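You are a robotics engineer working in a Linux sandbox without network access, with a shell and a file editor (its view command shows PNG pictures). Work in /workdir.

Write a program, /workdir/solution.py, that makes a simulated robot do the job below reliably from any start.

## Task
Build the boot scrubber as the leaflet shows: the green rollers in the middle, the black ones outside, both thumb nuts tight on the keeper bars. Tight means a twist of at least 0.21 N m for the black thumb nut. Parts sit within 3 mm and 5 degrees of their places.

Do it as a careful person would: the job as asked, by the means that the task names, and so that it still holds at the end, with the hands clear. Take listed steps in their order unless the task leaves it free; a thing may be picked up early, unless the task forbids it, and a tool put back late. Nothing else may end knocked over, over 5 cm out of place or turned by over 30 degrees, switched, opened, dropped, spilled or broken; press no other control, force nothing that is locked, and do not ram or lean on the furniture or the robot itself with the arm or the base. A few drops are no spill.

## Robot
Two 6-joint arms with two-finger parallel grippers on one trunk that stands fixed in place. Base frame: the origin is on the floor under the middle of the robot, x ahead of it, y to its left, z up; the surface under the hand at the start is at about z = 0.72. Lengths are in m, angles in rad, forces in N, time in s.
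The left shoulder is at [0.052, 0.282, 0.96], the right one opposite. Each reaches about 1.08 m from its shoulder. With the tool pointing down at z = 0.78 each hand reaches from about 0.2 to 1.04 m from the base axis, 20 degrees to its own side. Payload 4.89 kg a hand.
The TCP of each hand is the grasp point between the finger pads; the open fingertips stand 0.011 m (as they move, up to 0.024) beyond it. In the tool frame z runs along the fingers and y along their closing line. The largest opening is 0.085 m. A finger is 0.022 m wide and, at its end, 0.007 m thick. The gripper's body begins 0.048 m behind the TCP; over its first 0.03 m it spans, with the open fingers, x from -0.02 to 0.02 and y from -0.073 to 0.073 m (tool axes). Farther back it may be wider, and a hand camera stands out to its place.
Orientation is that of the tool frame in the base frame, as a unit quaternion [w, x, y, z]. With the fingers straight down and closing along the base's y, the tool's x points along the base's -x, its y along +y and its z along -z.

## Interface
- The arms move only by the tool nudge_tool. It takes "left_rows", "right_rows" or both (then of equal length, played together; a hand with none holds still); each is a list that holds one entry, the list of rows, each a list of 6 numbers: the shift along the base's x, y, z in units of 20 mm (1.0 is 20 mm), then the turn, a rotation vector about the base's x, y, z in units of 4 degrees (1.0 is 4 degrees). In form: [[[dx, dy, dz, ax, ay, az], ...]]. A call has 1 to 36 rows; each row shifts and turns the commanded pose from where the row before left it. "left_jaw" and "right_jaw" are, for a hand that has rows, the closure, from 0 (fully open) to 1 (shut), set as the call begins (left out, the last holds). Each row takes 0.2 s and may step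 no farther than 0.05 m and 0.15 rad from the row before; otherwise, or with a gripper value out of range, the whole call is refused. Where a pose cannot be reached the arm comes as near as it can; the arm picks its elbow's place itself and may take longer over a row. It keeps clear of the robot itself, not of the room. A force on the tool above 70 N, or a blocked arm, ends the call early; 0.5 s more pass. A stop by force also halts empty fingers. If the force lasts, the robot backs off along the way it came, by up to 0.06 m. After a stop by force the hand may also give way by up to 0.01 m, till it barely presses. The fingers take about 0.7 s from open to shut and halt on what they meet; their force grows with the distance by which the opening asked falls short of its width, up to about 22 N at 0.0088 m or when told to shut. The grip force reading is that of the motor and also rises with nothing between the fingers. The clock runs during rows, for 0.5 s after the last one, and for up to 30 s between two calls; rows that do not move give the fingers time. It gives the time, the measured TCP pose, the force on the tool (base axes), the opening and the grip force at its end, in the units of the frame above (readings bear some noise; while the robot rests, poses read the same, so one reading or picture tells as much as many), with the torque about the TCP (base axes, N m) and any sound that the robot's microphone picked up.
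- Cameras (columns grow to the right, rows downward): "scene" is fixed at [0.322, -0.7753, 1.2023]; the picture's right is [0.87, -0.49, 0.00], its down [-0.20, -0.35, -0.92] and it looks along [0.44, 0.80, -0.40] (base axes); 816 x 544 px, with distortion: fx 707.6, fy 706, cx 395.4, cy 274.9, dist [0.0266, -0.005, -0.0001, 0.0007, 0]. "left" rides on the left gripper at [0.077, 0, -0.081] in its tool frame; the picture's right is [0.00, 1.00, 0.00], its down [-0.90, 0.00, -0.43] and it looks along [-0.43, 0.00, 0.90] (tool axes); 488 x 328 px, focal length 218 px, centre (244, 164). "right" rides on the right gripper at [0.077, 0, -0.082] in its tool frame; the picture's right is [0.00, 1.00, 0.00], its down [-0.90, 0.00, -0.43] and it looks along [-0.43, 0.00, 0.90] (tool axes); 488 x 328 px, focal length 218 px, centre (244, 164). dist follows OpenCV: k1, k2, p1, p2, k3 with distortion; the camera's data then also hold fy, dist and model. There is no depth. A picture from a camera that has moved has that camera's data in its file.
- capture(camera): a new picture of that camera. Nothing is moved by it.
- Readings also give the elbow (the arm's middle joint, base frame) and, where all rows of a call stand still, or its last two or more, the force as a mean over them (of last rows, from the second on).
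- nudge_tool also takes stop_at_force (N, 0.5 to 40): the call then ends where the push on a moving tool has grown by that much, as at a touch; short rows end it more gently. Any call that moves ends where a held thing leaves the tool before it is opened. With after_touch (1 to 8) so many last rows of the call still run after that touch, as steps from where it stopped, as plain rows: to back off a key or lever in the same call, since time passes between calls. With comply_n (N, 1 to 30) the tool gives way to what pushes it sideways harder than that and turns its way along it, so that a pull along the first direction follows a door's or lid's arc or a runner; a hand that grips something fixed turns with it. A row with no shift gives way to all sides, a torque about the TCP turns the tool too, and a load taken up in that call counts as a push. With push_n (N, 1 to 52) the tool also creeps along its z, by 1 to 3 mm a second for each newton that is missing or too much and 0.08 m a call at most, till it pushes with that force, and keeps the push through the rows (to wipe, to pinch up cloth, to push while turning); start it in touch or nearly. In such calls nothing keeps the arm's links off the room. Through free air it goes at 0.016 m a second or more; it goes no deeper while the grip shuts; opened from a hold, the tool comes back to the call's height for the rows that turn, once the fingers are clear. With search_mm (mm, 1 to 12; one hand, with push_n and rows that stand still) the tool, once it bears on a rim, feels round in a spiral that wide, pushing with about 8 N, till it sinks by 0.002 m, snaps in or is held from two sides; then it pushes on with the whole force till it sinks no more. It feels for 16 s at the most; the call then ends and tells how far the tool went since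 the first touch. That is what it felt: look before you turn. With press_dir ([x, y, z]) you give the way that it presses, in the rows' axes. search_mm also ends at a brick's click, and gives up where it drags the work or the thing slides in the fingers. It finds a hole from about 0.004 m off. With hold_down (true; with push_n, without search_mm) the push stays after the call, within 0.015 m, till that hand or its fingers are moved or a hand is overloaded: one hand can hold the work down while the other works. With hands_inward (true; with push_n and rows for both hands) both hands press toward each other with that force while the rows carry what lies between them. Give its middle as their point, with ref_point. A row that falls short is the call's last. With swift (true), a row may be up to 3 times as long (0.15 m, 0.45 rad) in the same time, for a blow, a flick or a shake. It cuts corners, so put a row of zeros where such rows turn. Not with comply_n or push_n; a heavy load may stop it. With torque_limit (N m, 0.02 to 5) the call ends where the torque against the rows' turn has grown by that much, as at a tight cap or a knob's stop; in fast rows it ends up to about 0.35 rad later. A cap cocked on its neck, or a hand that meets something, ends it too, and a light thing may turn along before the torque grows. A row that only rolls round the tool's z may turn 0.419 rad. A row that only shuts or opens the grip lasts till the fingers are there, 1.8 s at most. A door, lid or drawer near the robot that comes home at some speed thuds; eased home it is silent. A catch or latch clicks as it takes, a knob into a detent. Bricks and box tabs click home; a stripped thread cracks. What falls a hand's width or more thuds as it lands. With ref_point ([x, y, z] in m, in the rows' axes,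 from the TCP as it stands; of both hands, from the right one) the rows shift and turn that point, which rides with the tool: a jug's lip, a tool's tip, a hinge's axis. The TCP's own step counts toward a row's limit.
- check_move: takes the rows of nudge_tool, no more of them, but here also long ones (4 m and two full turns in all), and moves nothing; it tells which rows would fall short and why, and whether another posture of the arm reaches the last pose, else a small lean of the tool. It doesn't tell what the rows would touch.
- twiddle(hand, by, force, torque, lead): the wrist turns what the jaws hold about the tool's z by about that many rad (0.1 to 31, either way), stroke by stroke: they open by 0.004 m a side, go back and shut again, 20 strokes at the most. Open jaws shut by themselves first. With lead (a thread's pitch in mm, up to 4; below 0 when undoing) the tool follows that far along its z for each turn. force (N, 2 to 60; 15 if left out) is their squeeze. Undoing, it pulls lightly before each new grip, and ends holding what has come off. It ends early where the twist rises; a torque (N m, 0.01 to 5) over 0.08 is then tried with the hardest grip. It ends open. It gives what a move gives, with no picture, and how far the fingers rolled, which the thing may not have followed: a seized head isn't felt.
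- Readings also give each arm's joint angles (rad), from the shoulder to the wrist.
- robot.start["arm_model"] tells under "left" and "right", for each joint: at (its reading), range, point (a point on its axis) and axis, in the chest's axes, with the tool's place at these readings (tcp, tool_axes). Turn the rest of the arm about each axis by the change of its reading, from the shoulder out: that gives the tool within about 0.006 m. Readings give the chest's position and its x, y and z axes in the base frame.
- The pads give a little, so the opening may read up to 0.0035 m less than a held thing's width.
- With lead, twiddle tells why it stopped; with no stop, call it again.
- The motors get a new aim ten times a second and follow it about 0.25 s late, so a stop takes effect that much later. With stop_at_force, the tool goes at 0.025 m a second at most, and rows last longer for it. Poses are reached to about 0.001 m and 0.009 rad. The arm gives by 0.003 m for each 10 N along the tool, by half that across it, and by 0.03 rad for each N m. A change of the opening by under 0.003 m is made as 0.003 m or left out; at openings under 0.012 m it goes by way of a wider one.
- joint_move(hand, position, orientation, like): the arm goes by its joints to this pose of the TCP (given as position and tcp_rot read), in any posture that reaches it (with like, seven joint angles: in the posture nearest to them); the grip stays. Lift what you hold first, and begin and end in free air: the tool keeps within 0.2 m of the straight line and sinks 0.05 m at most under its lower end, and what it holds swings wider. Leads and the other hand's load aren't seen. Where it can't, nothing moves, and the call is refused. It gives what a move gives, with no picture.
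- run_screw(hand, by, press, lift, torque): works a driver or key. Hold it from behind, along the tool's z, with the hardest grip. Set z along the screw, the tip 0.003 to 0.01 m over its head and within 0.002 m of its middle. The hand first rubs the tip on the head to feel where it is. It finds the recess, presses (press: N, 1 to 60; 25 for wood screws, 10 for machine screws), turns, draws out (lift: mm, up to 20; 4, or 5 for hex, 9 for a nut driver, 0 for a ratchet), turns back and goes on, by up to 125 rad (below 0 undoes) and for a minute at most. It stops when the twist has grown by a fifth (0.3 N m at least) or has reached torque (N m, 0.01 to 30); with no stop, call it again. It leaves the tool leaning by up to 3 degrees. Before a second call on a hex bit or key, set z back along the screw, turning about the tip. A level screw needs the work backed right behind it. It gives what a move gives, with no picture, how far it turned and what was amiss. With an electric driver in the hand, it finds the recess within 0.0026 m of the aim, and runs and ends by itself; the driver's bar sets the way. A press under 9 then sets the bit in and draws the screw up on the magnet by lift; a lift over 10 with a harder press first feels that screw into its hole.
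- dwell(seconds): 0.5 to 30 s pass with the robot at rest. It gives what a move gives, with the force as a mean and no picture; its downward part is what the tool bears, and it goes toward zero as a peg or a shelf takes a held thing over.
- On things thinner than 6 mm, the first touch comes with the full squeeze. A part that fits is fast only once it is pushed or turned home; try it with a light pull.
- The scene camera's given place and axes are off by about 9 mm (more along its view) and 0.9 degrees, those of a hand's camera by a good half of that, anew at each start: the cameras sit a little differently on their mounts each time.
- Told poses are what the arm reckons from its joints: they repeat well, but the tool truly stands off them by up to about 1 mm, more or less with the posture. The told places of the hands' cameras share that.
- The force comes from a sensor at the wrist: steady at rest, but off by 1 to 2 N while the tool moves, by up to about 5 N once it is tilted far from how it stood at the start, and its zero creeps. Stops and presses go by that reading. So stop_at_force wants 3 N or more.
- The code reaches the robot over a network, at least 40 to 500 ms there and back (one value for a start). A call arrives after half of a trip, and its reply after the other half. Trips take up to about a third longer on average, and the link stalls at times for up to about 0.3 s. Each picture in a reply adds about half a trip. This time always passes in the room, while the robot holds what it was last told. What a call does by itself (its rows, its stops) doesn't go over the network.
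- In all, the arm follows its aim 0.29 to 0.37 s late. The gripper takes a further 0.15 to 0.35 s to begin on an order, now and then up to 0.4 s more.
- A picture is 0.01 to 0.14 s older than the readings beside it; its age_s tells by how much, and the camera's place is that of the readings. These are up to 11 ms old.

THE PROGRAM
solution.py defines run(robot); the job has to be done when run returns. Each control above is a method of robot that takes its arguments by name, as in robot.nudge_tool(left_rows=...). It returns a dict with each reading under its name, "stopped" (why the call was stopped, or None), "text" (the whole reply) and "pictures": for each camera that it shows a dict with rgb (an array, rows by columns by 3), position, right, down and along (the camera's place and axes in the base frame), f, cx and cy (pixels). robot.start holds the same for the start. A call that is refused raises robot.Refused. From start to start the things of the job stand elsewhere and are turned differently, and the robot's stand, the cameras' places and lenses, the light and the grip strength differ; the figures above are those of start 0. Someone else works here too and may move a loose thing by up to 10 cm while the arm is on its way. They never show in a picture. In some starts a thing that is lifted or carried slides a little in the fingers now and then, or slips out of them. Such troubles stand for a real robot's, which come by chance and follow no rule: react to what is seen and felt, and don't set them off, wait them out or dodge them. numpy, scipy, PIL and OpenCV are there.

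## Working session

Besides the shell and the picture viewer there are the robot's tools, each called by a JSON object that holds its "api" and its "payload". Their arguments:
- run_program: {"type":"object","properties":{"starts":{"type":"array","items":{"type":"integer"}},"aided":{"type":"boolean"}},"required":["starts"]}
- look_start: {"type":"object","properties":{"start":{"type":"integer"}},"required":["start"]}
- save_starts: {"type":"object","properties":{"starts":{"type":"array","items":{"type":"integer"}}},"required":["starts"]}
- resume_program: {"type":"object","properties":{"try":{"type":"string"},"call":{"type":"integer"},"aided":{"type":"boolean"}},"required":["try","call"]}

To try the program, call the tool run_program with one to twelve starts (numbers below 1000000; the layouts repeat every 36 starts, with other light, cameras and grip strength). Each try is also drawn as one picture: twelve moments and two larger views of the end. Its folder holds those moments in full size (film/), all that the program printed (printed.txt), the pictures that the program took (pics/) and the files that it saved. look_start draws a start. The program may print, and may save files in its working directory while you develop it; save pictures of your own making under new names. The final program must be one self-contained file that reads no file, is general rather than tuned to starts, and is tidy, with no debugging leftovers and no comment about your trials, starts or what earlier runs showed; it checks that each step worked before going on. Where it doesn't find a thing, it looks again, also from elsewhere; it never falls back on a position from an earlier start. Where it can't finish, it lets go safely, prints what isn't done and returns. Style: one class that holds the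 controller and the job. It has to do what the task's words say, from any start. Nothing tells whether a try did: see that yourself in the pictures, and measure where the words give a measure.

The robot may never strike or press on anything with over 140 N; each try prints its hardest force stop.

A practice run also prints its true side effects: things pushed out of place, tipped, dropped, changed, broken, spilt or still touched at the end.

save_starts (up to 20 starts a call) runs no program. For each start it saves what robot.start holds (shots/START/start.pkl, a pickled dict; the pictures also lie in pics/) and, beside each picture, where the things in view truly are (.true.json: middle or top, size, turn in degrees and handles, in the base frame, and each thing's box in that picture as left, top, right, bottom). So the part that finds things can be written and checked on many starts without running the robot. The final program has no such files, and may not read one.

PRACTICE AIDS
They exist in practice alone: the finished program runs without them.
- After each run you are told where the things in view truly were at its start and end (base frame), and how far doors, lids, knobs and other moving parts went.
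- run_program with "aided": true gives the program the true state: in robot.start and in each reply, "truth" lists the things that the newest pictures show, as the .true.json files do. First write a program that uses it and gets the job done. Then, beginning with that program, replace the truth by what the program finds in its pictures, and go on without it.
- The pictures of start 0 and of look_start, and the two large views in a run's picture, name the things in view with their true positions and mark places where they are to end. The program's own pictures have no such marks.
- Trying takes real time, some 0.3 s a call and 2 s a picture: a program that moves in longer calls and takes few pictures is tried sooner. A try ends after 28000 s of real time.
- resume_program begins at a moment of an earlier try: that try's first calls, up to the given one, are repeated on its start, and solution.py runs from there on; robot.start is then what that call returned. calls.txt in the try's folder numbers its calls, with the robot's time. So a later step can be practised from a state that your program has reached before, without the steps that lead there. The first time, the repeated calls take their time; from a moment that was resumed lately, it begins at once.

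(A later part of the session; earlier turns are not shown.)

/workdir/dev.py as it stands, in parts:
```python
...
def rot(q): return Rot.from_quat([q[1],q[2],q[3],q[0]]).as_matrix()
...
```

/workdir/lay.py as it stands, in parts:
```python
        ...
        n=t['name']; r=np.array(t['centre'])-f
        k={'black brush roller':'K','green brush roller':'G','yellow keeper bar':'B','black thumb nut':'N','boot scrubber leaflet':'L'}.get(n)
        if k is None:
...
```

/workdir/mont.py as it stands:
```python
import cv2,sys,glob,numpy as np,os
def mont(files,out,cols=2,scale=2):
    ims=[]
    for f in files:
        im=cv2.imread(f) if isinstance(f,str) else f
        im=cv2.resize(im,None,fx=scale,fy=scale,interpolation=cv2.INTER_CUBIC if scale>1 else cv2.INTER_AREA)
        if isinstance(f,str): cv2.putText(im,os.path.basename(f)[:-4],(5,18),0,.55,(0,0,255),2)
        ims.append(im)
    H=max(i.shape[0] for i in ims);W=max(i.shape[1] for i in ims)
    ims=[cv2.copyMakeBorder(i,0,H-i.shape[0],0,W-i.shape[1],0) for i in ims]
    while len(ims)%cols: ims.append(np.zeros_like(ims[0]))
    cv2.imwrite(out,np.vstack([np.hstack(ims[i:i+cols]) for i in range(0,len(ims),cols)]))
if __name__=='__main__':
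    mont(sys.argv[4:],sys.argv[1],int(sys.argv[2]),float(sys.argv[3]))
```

```bash
mkdir -p /workdir/src && cd /workdir && cat > src/a_geometry.py <<'EOF'
"""Builds the boot scrubber: green rollers, black rollers, keeper bars, thumb nuts.

Poses are 4 x 4 matrices in the robot's base frame and lengths are in metres, except
that the bounds of solids are written in millimetres. The kit's axes have their origin
on the board under the middle of the scrubber's frame, with x away from the robot.
"""
import itertools
import math
from collections import namedtuple
from types import SimpleNamespace

import cv2
import numpy as np
from numpy.linalg import inv, norm
from scipy.spatial.transform import Rotation

MM = 0.001
DEG = math.pi / 180
HANDS = ("right", "left")
UP = np.array([0.0, 0.0, 1.0])
DOWN = np.diag([-1.0, 1.0, -1.0, 1.0])      # the tool pointing down, closing along y

Solid = namedtuple("Solid", "centre half axis")
Mark = namedtuple("Mark", "feature pieces facing", defaults=[None])
Fit = namedtuple("Fit", "change match points")


class Trouble(Exception):
    """A step did not work out."""


# ---------------------------------------------------------------------------- geometry

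def shift(x=0.0, y=0.0, z=0.0):
    pose = np.eye(4)
    pose[:3, 3] = x, y, z
    return pose


def turn(x=0.0, y=0.0, z=0.0):
    """The rotation by the rotation vector (x, y, z)."""
    pose = np.eye(4)
    pose[:3, :3] = cv2.Rodrigues(np.array([x, y, z], float))[0]
    return pose


def nudge(change):
    return shift(*change[:3]) @ turn(*change[3:6])


def moved(pose, points):
    return np.asarray(points) @ pose[:3, :3].T + pose[:3, 3]


def angle_between(a, b):
    return math.atan2(norm(np.cross(a, b)), np.dot(a, b))


def swing(a, b):
    """The rotation vector of the shortest turn from direction a to direction b."""
    axis = np.cross(a, b)
    return axis / max(norm(axis), 1e-9) * angle_between(a, b)


def solid(x, y, z, axis=None):
    """The box between these bounds (mm), or the cylinder along `axis` that fills it."""
    bounds = np.sort([x, y, z], axis=1) * MM
    return Solid(bounds.mean(axis=1), (bounds[:, 1] - bounds[:, 0]) / 2, axis)


def vertices(body, sides=24):
    if body.axis is None:
        return body.centre + body.half * np.array(list(itertools.product((-1, 1), repeat=3)))
    angles = np.arange(sides) * 2 * math.pi / sides
    ring = np.c_[np.cos(angles), np.sin(angles)] / math.cos(math.pi / sides)
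    ends = (-1, 1) if body.half[body.axis] else (0,)
    return body.centre + body.half * np.vstack([np.insert(ring, body.axis, e, 1) for e in ends])


def skin(body, step):
    """Points about `step` apart on the surface of a solid."""
    lines = [np.linspace(-1, 1, math.ceil(2 * half / step) + 1) for half in body.half]
    grid = np.array(list(itertools.product(*lines)))
    grid = grid[np.abs(grid).max(axis=1) == 1]
    if body.axis is not None:
        across = [i for i in range(3) if i != body.axis]
        square = grid[:, across]
        scale = np.abs(square).max(axis=1) / np.maximum(norm(square, axis=1), 1e-9)
        grid[:, across] = square * scale[:, None]
    return body.centre + body.half * grid


def distance(body, points):
    """Signed distances of points, given in the solid's axes, from its surface."""
    local = np.abs(points - body.centre)
    if body.axis is None:
        over = local - body.half
    else:
        a, b, c = body.axis, (body.axis + 1) % 3, (body.axis + 2) % 3
        over = np.c_[local[:, a] - body.half[a], np.hypot(local[:, b], local[:, c]) - body.half[b]]
    return norm(np.maximum(over, 0), axis=1) + np.minimum(over.max(axis=1), 0)


def clearance(obstacles, points, radii=0.0):
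    """The least distance of points (or balls) from obstacles, given as (pose, solids)."""
    least = 0.05
    middle = points.mean(axis=0)
    extent = norm(points - middle, axis=1).max() + np.max(radii)
    for pose, solids in obstacles:
        local = (points - pose[:3, 3]) @ pose[:3, :3]
        centre = (middle - pose[:3, 3]) @ pose[:3, :3]
        for body in solids:
            if (np.abs(centre - body.centre) - body.half).max() < extent + least:
                least = min(least, (distance(body, local) - radii).min())
    return least


# ------------------------------------------------------------------- the kit and bench

SIDES = (-1, 1)
BENCH_Z = 0.72
BOARD_THICKNESS = 12 * MM
BOARD = solid((-155, 135), (-375, 375), (-12, 0))
BENCH = solid((-212, 400), (-640, 640), (-50, -12))
WALLS = [solid((-600, 600), (615, 700), (-50, 900)), solid((420, 500), (-800, 700), (-50, 900))]
FRAME = ([solid((-110, 110), (-110, 110), (0, 3))]
         + [solid((-110, 110), (s * 90, s * 110), (0, 36)) for s in SIDES]
         + [solid((-3, 3), (s * 97, s * 103), (36, 62), 2) for s in SIDES]
         + [solid((r * 53, r * 59), (s * 97, s * 103), (36, 48), 2) for r in SIDES for s in SIDES])
CLEATS = ([solid((s * 110, s * 117), (-22, 22), (0, 6)) for s in SIDES]
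          + [solid((-22, 22), (s * 110, s * 117), (0, 6)) for s in SIDES])
CRADLES = [solid((r * 92, r * 108), (s * 148, s * 246), (0, 26)) for r in SIDES for s in SIDES]
LEAFLET = solid((0, 60), (-210, 210), (0, 297))         # from its foot, up along the sheet
LEAFLET_PRINT = solid((0, 1), (-220, 220), (18, 310))
LEAFLET_LEAN = 26 * DEG

BRUSH = solid((-74, 74), (-18.5, 18.5), (-18.5, 18.5), 0)
COLLARS = [solid((s * 86, s * 89), (-6.5, 6.5), (-6.5, 6.5), 0) for s in SIDES]
JOURNALS = [solid((s * 89, s * 110), (-3.5, 3.5), (-3.5, 3.5), 0) for s in SIDES]
BAR = solid((-110, 110), (-10, 10), (-6, 6))
NUT_HEAD = solid((-14, 14), (-14, 14), (-5.5, 5.5), 2)
NUT_BOSS = solid((-7, 7), (-7, 7), (-10.5, -5.5), 2)


def holes(xs, z, radius):
    return [vertices(solid((x - radius, x + radius), (-radius, radius), (z, z), 2), 12) for x in xs]


def edges(*ends):
    """Straight edges (x0, y0, x1, y1, z in mm) whose face lies to their right from above."""
    return [np.array([(x0, y0, z), (x1, y1, z)]) * MM for x0, y0, x1, y1, z in ends]


def wall_marks(s):
    """The outer edges of the top of the frame's wall on side s, without its slots."""
    teeth = ((-108, -93), (-75, -37), (-19, 19), (37, 75), (93, 108))
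    return [Mark("steel", edges(*[(s * a, s * 110, s * b, s * 110, 36) for a, b in teeth],
                                (s * 110, s * 108, s * 110, s * 92, 36),
                                (s * -110, s * 92, s * -110, s * 108, 36)))]


FLOOR_MARKS = [Mark("steel", edges(*[(s * 110, s * a, s * 110, s * b, 3)
                                     for s in SIDES for a, b in ((80, 27), (-27, -80))]))]
FRAME_MARKS = wall_marks(-1) + wall_marks(1) + FLOOR_MARKS

ROLLER = dict(
    solids=[BRUSH] + COLLARS + JOURNALS, width=37 * MM, outline=(150 * MM, 36 * MM), height=17 * MM,
    marks=[Mark("brush", [vertices(BRUSH)]),
           Mark("steel", [vertices(body, 12) for body in COLLARS + JOURNALS])])
KINDS = {
    "green roller": SimpleNamespace(colour="green", **ROLLER),
    "black roller": SimpleNamespace(colour="black", **ROLLER),
    "keeper bar": SimpleNamespace(
        colour="yellow", solids=[BAR], width=20 * MM, outline=(220 * MM, 20 * MM), height=5 * MM,
        marks=[Mark("yellow", [vertices(BAR)])]
        + [Mark("dark", holes((-56, 0, 56), 6 * s, 3.5), s * UP) for s in SIDES]),
    "thumb nut": SimpleNamespace(
        colour="black", solids=[NUT_HEAD, NUT_BOSS], width=28 * MM, outline=(26 * MM, 26 * MM),
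        height=5 * MM,
        marks=[Mark("dark", [vertices(NUT_HEAD), vertices(NUT_BOSS)]),
               Mark("bore", holes([0], 5.5, 3.2), UP), Mark("bore", holes([0], -10.5, 3.2), -UP)]),
}

# The places of the parts in the kit's axes, in the order of the leaflet's steps.
PLACES = {
    "far green roller": ("green roller", shift(0.028, 0, 0.031) @ turn(z=90 * DEG)),
    "near green roller": ("green roller", shift(-0.028, 0, 0.031) @ turn(z=90 * DEG)),
    "far black roller": ("black roller", shift(0.084, 0, 0.031) @ turn(z=90 * DEG)),
    "near black roller": ("black roller", shift(-0.084, 0, 0.031) @ turn(z=90 * DEG)),
    "right keeper bar": ("keeper bar", shift(0, -0.1, 0.042)),
    "left keeper bar": ("keeper bar", shift(0, 0.1, 0.042)),
    "right thumb nut": ("thumb nut", shift(0, -0.1, 0.0585)),
    "left thumb nut": ("thumb nut", shift(0, 0.1, 0.0585)),
}


# --------------------------------------------------------------------------- the robot

FULL_OPENING = 0.0852


def fingertip(opening):
    """How far the fingertips stand beyond the TCP; their linkage swings on an arc."""
    return math.sqrt(0.0575 ** 2 - (opening / 2 - 0.0057) ** 2) - 0.033


def finger_solids(opening):
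    half, tip = opening / 2 / MM, fingertip(opening) / MM
    return [body for s in SIDES for body in (
        solid((-11, 11), (s * half, s * (half + 6.5)), (tip - 38, tip)),
        solid((-7.5, 7.5), (s * (half + 6), s * (half + 13)), (tip - 45, tip - 7)),
        solid((-14, 14), (s * half, s * (half + 31)), (tip - 58, tip - 42)))]


KNUCKLES = solid((-20, 20), (-70, 70), (-80, -50))
HAND_BODY = [KNUCKLES, solid((-40, 40), (-40, 40), (-190, -66), 2),
             solid((40, 104), (-18, 18), (-118, -72)), solid((-60, -35), (-20, 20), (-145, -95))]
HAND_SKIN = np.vstack([skin(body, 16 * MM) for body in HAND_BODY])
LINK_RADII = np.array([0.05, 0.055, 0.065, 0.055, 0.05, 0.07])


def arm_geometry(model, chest):
    point, axis = np.array(model["point"]), np.array(model["axis"])
    return SimpleNamespace(
        shoulder=point[0] + chest, offset=(point[5] - point[0]) @ axis[1],
        upper=norm(np.cross(point[3] - point[1], axis[1])),
        fore=norm(np.cross(point[4] - point[3], axis[1])),
        link=norm(np.cross(point[6] - point[5], axis[6])),
        hand=norm(np.cross(model["tcp"] - point[5], axis[5])))


def posture(arm, tool):
    """How the arm stands with its tool at this pose: the reach it has to spare, its heading,
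    the roll of its wrist, and points on its links from the wrist to the elbow."""
    wrist = tool[:3, 3] - arm.hand * tool[:3, 2]
    x, y, _ = wrist - arm.shoulder
    heading = math.atan2(y, x) - math.asin(arm.offset / max(math.hypot(x, y), 0.2))
    side = np.array([-math.sin(heading), math.cos(heading), 0.0])
    link = np.cross(tool[:3, 2], side)
    link /= max(norm(link), 1e-9)
    joint = wrist - arm.link * link
    end = joint - arm.offset * side
    span = norm(end - arm.shoulder)
    along = (end - arm.shoulder) / span
    ahead = (arm.upper ** 2 - arm.fore ** 2 + span ** 2) / (2 * span)
    rise = math.sqrt(max(arm.upper ** 2 - ahead ** 2, 0))
    elbow = arm.shoulder + ahead * along + rise * np.cross(along, side)
    return SimpleNamespace(
        spare=arm.upper + arm.fore - span, heading=heading,
        roll=math.atan2(-tool[:3, 1] @ link, -tool[:3, 0] @ link),
        links=np.array([wrist, joint, end, 0.8 * end + 0.2 * elbow, (end + elbow) / 2, elbow]))


def way(arm, start, goal, step, turn_step):
    """Poses from start to goal on a straight line, the wrist rolling within its range."""
    ends = []
    for pose in (start, goal):
        lean = swing(UP, -pose[:3, 2])
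        level = turn(*-lean) @ pose @ DOWN
        yaw = math.atan2(level[1, 0], level[0, 0])
        stand = posture(arm, pose)
        yaw += 2 * math.pi * round((stand.heading + stand.roll - yaw) / (2 * math.pi))
        ends.append(np.r_[pose[:3, 3], lean, yaw])
    change = ends[1] - ends[0]
    count = max(1, math.ceil(norm(change[:3]) / step),
                math.ceil((norm(change[3:6]) + abs(change[6])) / turn_step))
    return [nudge(v) @ turn(z=v[6]) @ DOWN for v in np.linspace(*ends, count + 1)]


EOF
cat > src/b_vision.py <<'EOF'
# ------------------------------------------------------------------------------ vision

CELL = 2 * MM                       # of the maps that show the bench from above
LEAST_STEP = {"steel": 0.10, "yellow": 0.15, "dark": 0.10, "brush": 0.10, "bore": 0.10}


def project(view, points):
    """The pixels of points that are given in the camera's axes."""
    return points[..., :2] / np.maximum(points[..., 2:], 0.005) * view.focal + view.centre


def sample(image, pixels):
    pixels = np.clip(pixels, -9, 9999).astype(np.float32)
    return cv2.remap(image, pixels[..., 0], pixels[..., 1], cv2.INTER_LINEAR)


def cover(view, pose, solids, margin=0):
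    """The mask of the pixels that these solids cover, widened by `margin` pixels."""
    mask = np.zeros(view.rgb.shape[:2], np.uint8)
    for body in solids:
        points = moved(inv(view.camera) @ pose, skin(body, max(body.half.max() / 2, 0.004)))
        points = points[points[:, 2] > 0.01]
        if len(points) > 2:
            hull = cv2.convexHull(np.round(project(view, points)).astype(np.int32))
            cv2.fillConvexPoly(mask, hull, 1)
    return cv2.dilate(mask, np.ones((2 * margin + 1,) * 2, np.uint8)) > 0


def masked(view, mask):
    """The same view with these pixels left out."""
    return SimpleNamespace(**{**vars(view), "free": view.free * ~mask})


def is_wood(rgb):
    red, green, blue = np.moveaxis(np.log(rgb), -1, 0)
    return (red - blue > 0.24) & (red - blue < 0.6) & (red > green) & (green > 4.2)


def colour_maps(rgb, wood):
    """Images of the features whose edges are fitted, and masks of the colours that are
    looked for. Both are relative to the board's wood, which cancels light and cast."""
    red, green, blue = np.moveaxis(rgb / wood.astype(np.float32), -1, 0)
    light, reddish, bluish = np.log(green), np.log(red / green), np.log(blue / green)
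    disc = cv2.getStructuringElement(cv2.MORPH_ELLIPSE, (7, 7))
    features = {"steel": blue, "yellow": (red + green) / 2 - blue, "dark": -red, "bore": -light,
                "brush": cv2.GaussianBlur(cv2.morphologyEx(-red, cv2.MORPH_CLOSE, disc), (0, 0), 1)}
    is_green = (reddish < -0.4) & (bluish < 0.2)
    is_blue = (reddish < -0.3) & (bluish > 0.4)
    is_yellow = (bluish < -0.6) & (reddish > -0.2)
    masks = {"green": is_green, "blue": is_blue, "yellow": is_yellow,
             "black": (light < -0.7) & (bluish > -0.15) & ~is_green & ~is_blue,
             "white": (light > 0.22) & (bluish > 0.03)}
    return features, {name: mask.astype(np.float32) for name, mask in masks.items()}


def outline(view, pieces, to_camera):
    """Points about 3 pixels apart on the joint outline of convex pieces, with their pixels,
    the outline's inward normals there, and the share of it that each stands for."""
    rings = []
    for piece in pieces:
        pixels = project(view, moved(to_camera, piece))
        if len(piece) == 2:
            first, second = np.array([0]), np.array([1])
        else:
            first = cv2.convexHull(pixels.astype(np.float32), returnPoints=False).ravel()
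            second = np.roll(first, -1)
        along = pixels[second] - pixels[first]
        length = np.maximum(norm(along, axis=1), 1e-6)
        normal = np.c_[-along[:, 1], along[:, 0]] / length[:, None]
        count = np.clip(np.round(length / 3), 1, 80).astype(int)
        edge = np.repeat(np.arange(len(count)), count)
        part = (np.arange(len(edge)) - (np.cumsum(count) - count)[edge] + 0.5) / count[edge]
        points = piece[first[edge]] + part[:, None] * (piece[second] - piece[first])[edge]
        rings.append((points, normal[edge], np.minimum(length / count / 3, 1)[edge],
                      normal, (normal * pixels[first]).sum(axis=1)))
    points, normals, shares = (np.concatenate([ring[i] for ring in rings]) for i in range(3))
    pixels = project(view, moved(to_camera, points))
    outer = np.ones(len(points), bool)
    for *_, normal, level in rings:
        if len(normal) > 2:
            outer &= (pixels @ normal.T - level).min(axis=1) < 0.2
    return points[outer], pixels[outer], normals[outer], shares[outer]


def find_edges(view, marks, to_camera, reach):
    """Looks for the picture's edges within `reach` pixels of the marks' outlines. Returns the
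    visible outline points, their normals, the levels along these at which the edges lie,
    their weights and whether an edge was there."""
    steps = np.arange(-reach - 1.5, reach + 1.6, 0.5)
    found = [(np.zeros((0, 3)), np.zeros((0, 2)), np.zeros(0), np.zeros(0), np.zeros(0, bool))]
    sight = inv(to_camera)[:3, 3]
    for mark in marks:
        if mark.facing is not None and mark.facing @ sight < 0.35 * norm(sight):
            continue
        points, pixels, normals, shares = outline(view, mark.pieces, to_camera)
        lines = pixels[:, None] + steps[:, None] * normals[:, None]
        profile, free = sample(view.features[mark.feature], lines), sample(view.free, lines) > 0.99
        rise = (profile[:, 4:] - profile[:, :-4]) * (free[:, 4:] & free[:, :-4])
        best = 1 + (rise * np.exp(-0.3 * (steps[2:-2] / reach) ** 2))[:, 1:-1].argmax(axis=1)
        before, peak, after = (rise[np.arange(len(best)), best + i] for i in (-1, 0, 1))
        there = (peak > LEAST_STEP[mark.feature]) & (peak >= np.maximum(before, after) * 0.97)
        fine = np.clip((after - before) / np.maximum(2 * peak - before - after, 1e-6) / 2, -1, 1)
        levels = (pixels * normals).sum(axis=1) + steps[2:-2][best] + fine / 2
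        weights = np.sqrt(shares) * (0.35 if mark.feature == "brush" else 1.0)
        seen = free[:, len(steps) // 2 - 4:len(steps) // 2 + 5].all(axis=1)
        found.append([item[seen] for item in (points, normals, levels, weights, there)])
    return [np.concatenate(items) for items in zip(*found)]


def fit_edges(sights, spread, reaches):
    """Finds the change that lays models on their edges in pictures. A sight is a view, its
    marks, and a function from the change to the model's pose in the camera's axes;
    `spread` tells how large each element of the change is expected to be."""
    spread = np.asarray(spread, float)
    state = np.zeros(len(spread))
    for reach in reaches:
        rows = []
        for view, marks, place in sights:
            points, normals, levels, weights, there = find_edges(
                view, marks, place(state * spread), reach)
            misses = np.array([
                ((project(view, moved(place((state + probe) * spread), points)) * normals).sum(1)
                 - levels) * weights for probe in np.r_[[0 * state], 0.01 * np.eye(len(state))]])
            rows.append(np.c_[misses[0], (misses[1:] - misses[0]).T / 0.01, weights ** 2, there])
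        rows = np.vstack(rows)
        miss, slope, share, there = rows[:, 0], rows[:, 1:-2], rows[:, -2], rows[:, -1]
        step = np.zeros(len(state))
        for scale in np.linspace(reach / 2, max(reach / 5, 0.5), 5):
            trust = there / (1 + ((miss + slope @ step) / scale) ** 2) / scale ** 2 / 4
            step = -np.linalg.solve(slope.T * trust @ slope + np.eye(len(state)),
                                    slope.T @ (trust * miss) + state)
        state = state + step
    close = there * np.exp(-((miss + slope @ step) / 1.0) ** 2 / 2)
    return Fit(state * spread, close @ share / max(share.sum(), 1e-6), share.sum())


def fit_pose(views, marks, pose, spread, reaches=(6, 4, 3, 2, 2)):
    """Refines a model's pose; `spread` is in mm and degrees, in the model's own axes."""
    sights = [(view, marks, lambda change, seen=inv(view.camera) @ pose: seen @ nudge(change))
              for view in views]
    fit = fit_edges(sights, np.multiply(spread, [MM] * 3 + [DEG] * 3), reaches)
    return pose @ nudge(fit.change), fit


def colour_share(views, kind, pose):
    """The share of the part's body, as far as it is in view, that has the part's colour."""
    inside = [cover(view, pose, kind.solids[:1]) * view.free for view in views]
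    hits = sum((mask * view.masks[kind.colour]).sum() for mask, view in zip(inside, views))
    return hits / max(sum(mask.sum() for mask in inside), 1)


def plan_view(views, masks, origin, shape, cell=CELL):
    """A map from above of the plane of `origin`, whose rows and columns run along its x and y:
    1 where the masks show their colour, -1 where they don't, 0 where nothing is seen."""
    rows, columns = np.indices(shape)
    points = np.dstack([rows * cell, columns * cell, 0 * rows])
    total, weight = np.zeros(shape), np.full(shape, 1e-3)
    for view, mask in zip(views, masks):
        seen = moved(inv(view.camera) @ origin, points)
        pixels = project(view, seen)
        steepness = (view.camera[2, 3] - origin[2, 3]) / norm(seen, axis=2)
        trust = sample(view.free, pixels) * steepness ** 4
        total += trust * (2 * sample(mask, pixels) - 1)
        weight += trust
    return (total / weight).astype(np.float32)


def stencil(patches, angle, cell=CELL):
    """A filter for maps, turned by `angle`: rectangles (x0, x1, y0, y1, weight), later ones
    replacing earlier ones, each with its weight spread over what is left of it."""
    size = math.ceil(max(math.hypot(max(-p[0], p[1]), max(-p[2], p[3])) for p in patches) / cell)
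    rows, columns = (np.indices((2 * size + 1,) * 2) - size) * cell
    x = rows * math.cos(angle) + columns * math.sin(angle)
    y = columns * math.cos(angle) - rows * math.sin(angle)
    owner = np.zeros(x.shape, int)
    for number, (x0, x1, y0, y1, _) in enumerate(patches, 1):
        owner[(x >= x0) & (x <= x1) & (y >= y0) & (y <= y1)] = number
    weights = np.array([0] + [patch[4] for patch in patches])
    return (weights / np.maximum(np.bincount(owner.ravel()), 1))[owner].astype(np.float32)


def matches(chart, origin, patches, angles, least, cell=CELL):
    """Yields the poses at which the patches match the map with a score of at least `least`,
    best first, each with its score."""
    scores = np.array([cv2.filter2D(chart, -1, stencil(patches, angle, cell),
                                    borderType=cv2.BORDER_CONSTANT) for angle in angles])
    best, which = scores.max(axis=0), scores.argmax(axis=0)
    rows, columns = np.indices(chart.shape)
    while best.max() >= least:
        row, column = np.unravel_index(best.argmax(), best.shape)
        angle = angles[which[row, column]]
        yield origin @ shift(row * cell, column * cell) @ turn(z=angle), float(best[row, column])
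        x = ((rows - row) * math.cos(angle) + (columns - column) * math.sin(angle)) * cell
        y = ((columns - column) * math.cos(angle) - (rows - row) * math.sin(angle)) * cell
        best[(np.abs(x) < 1.5 * patches[-1][1]) & (np.abs(y) < 1.5 * patches[-1][3])] = 0


EOF
cat src/a_geometry.py src/b_vision.py > prog.py
cat > t2.py <<'EOF'
import pickle,time
from prog import *
import dev
np.set_printoptions(precision=2,suppress=True,linewidth=170)
st=pickle.load(open('shots/0/start.pkl','rb'))
def tool_of(r,h):
    T=np.eye(4);T[:3,:3]=dev.rot(r[h+'_tcp_rot']);T[:3,3]=r[h+'_position'];return T
def cam_of(p):
    T=np.eye(4);T[:3,:3]=Rotation.from_matrix(np.array([p['right'],p['down'],p['along']]).T).as_matrix();T[:3,3]=p['position'];return T
told={h:inv(tool_of(st,h))@cam_of(st['pictures'][h]) for h in HANDS}
KIT=shift(0.773,-0.06,0.732)
def mkview(s,mount,kit=KIT):
    h=s['hand'];p=s['pic'];r=s['r']
    tool=cam_of(p)@inv(told[h]);tool[:3,3]=r[h+'_position']
    v=SimpleNamespace(rgb=cv2.GaussianBlur(p['rgb'].astype('f4'),(0,0),.7)+4,tool=tool,camera=tool@mount,focal=p['f'],centre=np.array([p['cx'],p['cy']])-.5)
    v.free=(~cover(v,tool,finger_solids(r[h+'_gripper_width'])+[KNUCKLES],3)).astype('f4')
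    wood=np.median(v.rgb[is_wood(v.rgb)&cover(v,kit,[BOARD])&(v.free>0)],axis=0)
    v.features,v.masks=colour_maps(v.rgb,wood);v.wood=wood
    return v
def draw(v,items,scale=2,reach=2):
    im=cv2.resize(np.clip(v.rgb-4,0,255).astype('u1')[...,::-1],None,fx=scale,fy=scale,interpolation=cv2.INTER_CUBIC)
    cs,_=cv2.findContours(cv2.resize((v.free<.5).astype('u1'),None,fx=scale,fy=scale,interpolation=0),1,1);cv2.drawContours(im,cs,-1,(255,0,255),1)
    for marks,pose in items:
        T=inv(v.camera)@pose
        P,n,l,w,there=find_edges(v,marks,T,reach);uv=project(v,moved(T,P));e=(uv*n).sum(1)-l
        for q,t,ee in zip(uv,there,e):
            cv2.circle(im,tuple(int(round(a)) for a in (q+.5)*scale-.5),1,(0,255,0) if t and abs(ee)<.7 else (0,255,255) if t else (0,0,255),-1)
    return im
if __name__=='__main__':
    for h in HANDS:
        arm=arm_geometry(st['arm_model'][h],np.array(st['chest position']));print(vars(arm));print(vars(posture(arm,tool_of(st,h))),st[h+'_elbow'],st[h+'_joint angles'])
        print(vars(posture(arm,tool_of(st,h)@turn(z=-.5)))['roll'])
    S=pickle.load(open('runs/004_start0/shots.pkl','rb'))
    def calib(idx):
        V=[mkview(S[i],told['right']) for i in idx]
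        k0=KIT@nudge([.004,-.003,0,0,0,.01])
        sights=[(v,FRAME_MARKS,lambda c,v=v:inv(v.camera@nudge(c[:6]))@k0@nudge(np.r_[c[6:9],0,0,c[9]])) for v in V]
        t=time.time();f=fit_edges(sights,[5*MM]*3+[.6*DEG]*3+[6*MM,6*MM,2*MM,1.5*DEG],(12,8,5,3,2,2))
        kit=k0@nudge(np.r_[f.change[6:9],0,0,f.change[9]])
        print(idx,f.change[:3]*1000,f.change[3:6]/DEG,(kit[:3,3]-KIT[:3,3])*1000,kit[1,0]/DEG,f.match,f.points,time.time()-t)
        return told['right']@nudge(f.change[:6]),kit
    calib([0,2,8]);calib([0,2,5,8]);calib([1,3,4,6,7,9]);m,kit=calib(list(range(10)))
    from mont import mont
    V=[mkview(s,m) for s in S]
    for v in V[:10]:
        p,f=fit_pose([v],FRAME_MARKS,kit,(3,3,3,0,0,1));print(f.change[:3]*1000,f.change[5]/DEG,f.match,f.points,v.wood)
    mont([draw(V[i],[(FRAME_MARKS,kit)]) for i in (2,5,17,20)],'view/a.png',2,.8)
    pickle.dump(m,open('m0.pkl','wb'))
EOF
python3 t2.py
```

```text
{'shoulder': array([ 0.06, -0.42,  0.96]), 'offset': np.float64(0.13393706999999996), 'upper': np.float64(0.4249351172454694), 'fore': np.float64(0.3919641580530061), 'link': np.float64(0.10001616018330296), 'hand': np.float64(0.24208070520877162)}
{'spare': np.float64(0.22391157866040368), 'heading': 0.01075467730151855, 'roll': -0.012754676634852285, 'links': array([[ 0.65, -0.28,  1.29],
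       [ 0.55, -0.28,  1.29],
       [ 0.55, -0.41,  1.29],
       [ 0.48, -0.42,  1.31],
       [ 0.36, -0.42,  1.33],
       [ 0.17, -0.42,  1.37]])} [0.169, -0.4119, 1.3709] [0.01, 0.258, 0.0, 1.518, 1.778, 1.571, 0.012]
0.48724532336514775
{'shoulder': array([0.06, 0.42, 0.96]), 'offset': np.float64(-0.13402515999999998), 'upper': np.float64(0.42504023814305814), 'fore': np.float64(0.3920059520328174), 'link': np.float64(0.09994389728617957), 'hand': np.float64(0.24204922186530986)}
{'spare': np.float64(0.2395646383143386), 'heading': -0.061042957533673003, 'roll': 0.061042957533673003, 'links': array([[0.6 , 0.25, 1.32],
       [0.5 , 0.26, 1.32],
       [0.51, 0.39, 1.32],
       [0.43, 0.4 , 1.34],
       [0.31, 0.4 , 1.35],
       [0.12, 0.42, 1.38]])} [0.1189, 0.409, 1.3809] [0.061, 0.141, 0.0, 1.574, 1.716, 1.571, 0.061]
0.5610429575336731
[0, 2, 8] [ 2.95 -2.48 -0.04] [ 0.03 -0.23 -0.31] [-0.15 -0.42  0.13] -0.3770274974801221 0.8837836682422455 508.0090512173281 0.03193473815917969
[0, 2, 5, 8] [ 2.73 -2.83  0.77] [ 0.04 -0.14 -0.55] [-0.15 -0.42 -0.83] -0.12254009410437895 0.8841833187038418 647.5438176020511 0.04126381874084473
[1, 3, 4, 6, 7, 9] [ 2.36 -2.65 -0.44] [-0.01 -0.06 -0.66] [-0.07 -0.6   0.17] 0.014623297206273646 0.8572972472456798 750.6778757797937 0.06466913223266602
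[0, 1, 2, 3, 4, 5, 6, 7, 8, 9] [ 2.52 -3.07  0.7 ] [-0.01 -0.09 -0.66] [-0.12 -0.5  -0.87] 0.001610869199879582 0.8677869537933938 1399.2365417423825 0.10775113105773926
[0.05 0.03 0.05] 0.004624028778701014 0.9046847209675652 154.9712974175781 [148.95 125.61 100.53]
[ 0.19 -0.04 -0.29] 0.012906492580577628 0.9415427927606995 127.08208957118354 [112.85  96.54  79.3 ]
[-0.08  0.03  0.08] 0.005504794330842684 0.8697694747806881 177.62869866601517 [149.37 127.31 104.24]
[-0.23 -0.13  0.06] 0.10272558531306308 0.8069468917474196 125.5064450583877 [144.11 123.56 100.68]
[-0.06 -0.19  0.08] 0.04852688806178365 0.8525009189780547 123.69631155902967 [150.05 128.11 104.34]
[ 0.02  0.14 -0.05] 0.01420364091197969 0.8884629211744145 139.53757393243788 [147.89 125.05 100.13]
[ 0.22 -0.14 -0.22] 0.003593430990684734 0.8869747891919161 107.85585714093905 [115.56  99.75  82.37]
[ 0.34 -0.02 -0.16] -0.06994064467875723 0.9062901320557042 140.39877303351656 [153.25 129.23 103.67]
[-0.04  0.1   0.28] 0.0029061846535053913 0.8795935998832758 178.4238770971107 [150.21 128.03 104.62]
[-0.13  0.07  0.27] 0.029454073897044075 0.8706448181191985 131.99297727015392 [154.31 131.97 108.37]
```

View /workdir/view/a.png

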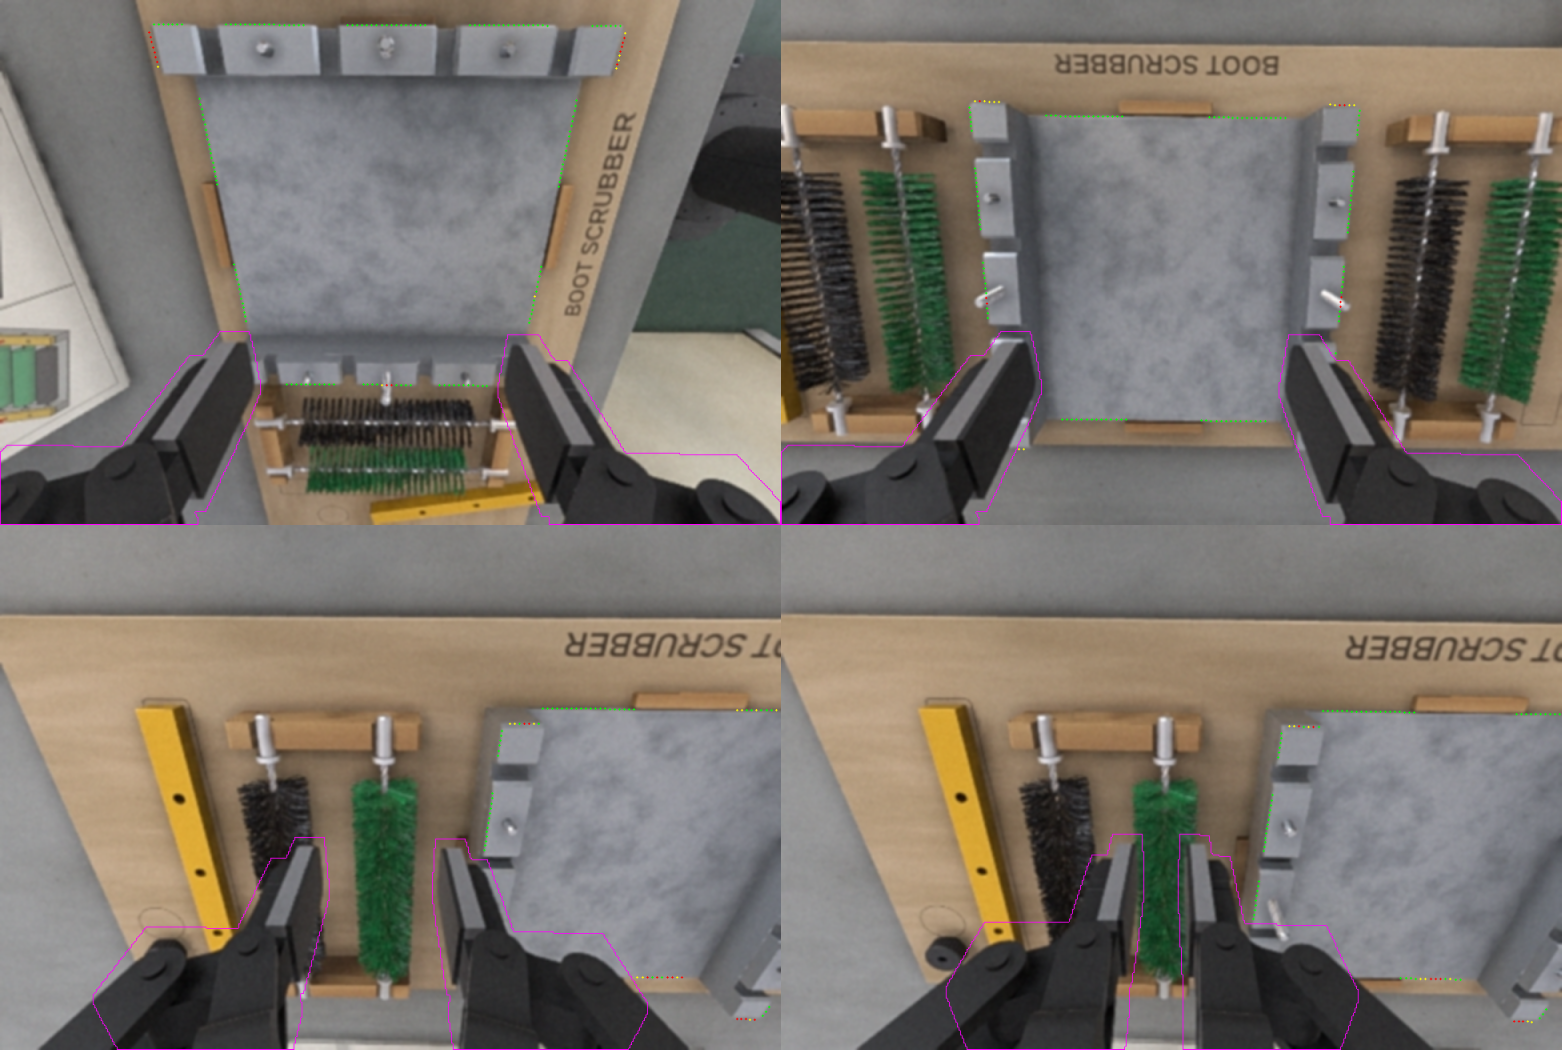

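```bash
cd /workdir && cat > t3.py <<'EOF'
from t2 import *
from mont import mont
from scipy.optimize import least_squares
S=pickle.load(open('runs/004_start0/shots.pkl','rb'))
m=pickle.load(open('m0.pkl','rb'))
V=[mkview(s,m) for s in S]
kit=KIT@shift(-.00012,-.0005,-.00087)
rows=[]
for v in V[:10]:
    T=inv(v.camera)@kit
    P,n,l,w,there=find_edges(v,FRAME_MARKS,T,5)
    for p,nn,ll in zip(P[there],n[there],l[there]):
        rows.append((v,p,nn,ll,0 if p[2]<.01 else 1 if abs(abs(p[1])-.11)<1e-6 else 2))
def res(c):
    out=[]
    for v in V[:10]:
        R=[r for r in rows if r[0] is v];P=np.array([r[1] for r in R]);g=np.array([r[4] for r in R])
        P=P+np.c_[np.sign(P[:,0])*((g==0)*c[10]+(g==2)*c[11]),np.sign(P[:,1])*(g==1)*c[12],(g==0)*c[13]]
        T=inv(v.camera@nudge(c[:6]))@kit@nudge(np.r_[c[6:9],0,0,c[9]])
        out.append((project(v,moved(T,P))*np.array([r[2] for r in R])).sum(1)-np.array([r[3] for r in R]))
    return np.concatenate(out)
r=least_squares(res,np.zeros(14),loss='cauchy',f_scale=.5,x_scale=.001)
print(r.x*1000,np.median(abs(r.fun)))
def truth(s,name,near):
    T=[t for t in s['truth'] if name in t['name']]
    return min(T,key=lambda t:norm(np.array(t['centre'][:2])-near))
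ims=[]
for kind,c,idx in (('green roller',(0.773,-0.226,0.7535),([9,10],[10],[9,10,11],[15],[6,7])),('black roller',(0.773,-0.288,0.7535),([9,10],[10,11],[11],[12])),('keeper bar',(0.773,-0.35,0.738),([10,11],[11],[12],[11,12,14])),('thumb nut',(0.856,-0.397,0.7425),([13,14],[12,13,14],[13],[14]))):
    for ii in idx:
        P0=shift(*c)@nudge([.003,-.002,.002,0,0.02,.03])
        t=time.time();p,f=fit_pose([V[i] for i in ii],KINDS[kind].marks,P0,(6,6,6,10,10,5),(8,6,4,3,2,2))
        print(kind,ii,(p[:3,3]-c)*1000,Rotation.from_matrix(p[:3,:3]).as_rotvec()/DEG,'%.2f %.0f col %.2f %.2fs'%(f.match,f.points,colour_share([V[i] for i in ii],KINDS[kind],p),time.time()-t))
        if ii in([10],[11],[13,14]): 
            im=draw(V[ii[0]],[(KINDS[kind].marks,p)],3);u=project(V[ii[0]],moved(inv(V[ii[0]].camera),p[:3,3]))*3
            ims.append(cv2.getRectSubPix(im,(1464,300),(732.,float(u[1]))))
mont(ims,'view/a.png',1,1)
EOF
python3 t3.py
```

```text
[-0.12  0.15 -0.6  -0.3   0.28  0.51 -0.06  0.03  0.24 -0.19 -0.25 -1.55  0.15  1.  ] 0.15533501221895563
green roller [9, 10] [-0.11 -0.96 -0.94] [-13.05   0.01  -0.04] 0.66 116 col 0.71 0.01s
green roller [10] [-0.01 -0.88 -0.97] [ 8.41  0.22 -0.14] 0.70 83 col 0.71 0.01s
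green roller [9, 10, 11] [-0.11 -0.96 -0.94] [-13.05   0.01  -0.04] 0.66 116 col 0.71 0.02s
green roller [15] [ 3.58 -0.45 -2.07] [ 0.09 -2.78  0.24] 0.86 48 col 0.94 0.01s
green roller [6, 7] [ 0.53 -1.25 -1.95] [-5.76 -0.25  0.13] 0.64 115 col 0.82 0.01s
black roller [9, 10] [4.71 0.33 2.44] [ 4.02  1.65 -2.59] 0.44 52 col 0.54 0.01s
black roller [10, 11] [-0.19 -0.75 -0.91] [ 6.46  0.09 -0.02] 0.74 154 col 0.77 0.01s
black roller [11] [-0.11 -0.73 -0.96] [ 5.88  0.16 -0.03] 0.79 122 col 0.85 0.01s
black roller [12] [-0.42  1.05 -2.93] [ 4.17 -1.13 -0.6 ] 0.70 88 col 0.85 0.01s
keeper bar [10, 11] [-0.37 -0.8  -1.46] [ 1.54 -0.06  0.09] 0.81 337 col 0.78 0.01s
keeper bar [11] [-0.4  -0.86 -1.66] [-0.86 -0.11  0.09] 0.78 216 col 0.78 0.01s
keeper bar [12] [-0.23 -0.1  -1.23] [ 0.64  0.33 -0.01] 0.98 195 col 0.93 0.01s
keeper bar [11, 12, 14] [-0.48 -0.18 -0.87] [ 0.91  0.21 -0.05] 0.83 554 col 0.85 0.02s
thumb nut [13, 14] [-0.01 -0.35 -2.28] [-0.22 -1.46  1.46] 0.82 113 col 0.88 0.01s
thumb nut [12, 13, 14] [ 0.19 -0.35 -1.92] [0.34 3.71 1.07] 0.81 150 col 0.86 0.01s
thumb nut [13] [ 2.02 -0.37 -3.85] [0.6  2.96 2.31] 0.95 61 col 0.94 0.00s
thumb nut [14] [ 0.39 -0.45 -4.06] [ 0.55 -0.77  2.05] 0.98 50 col 0.88 0.00s
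```

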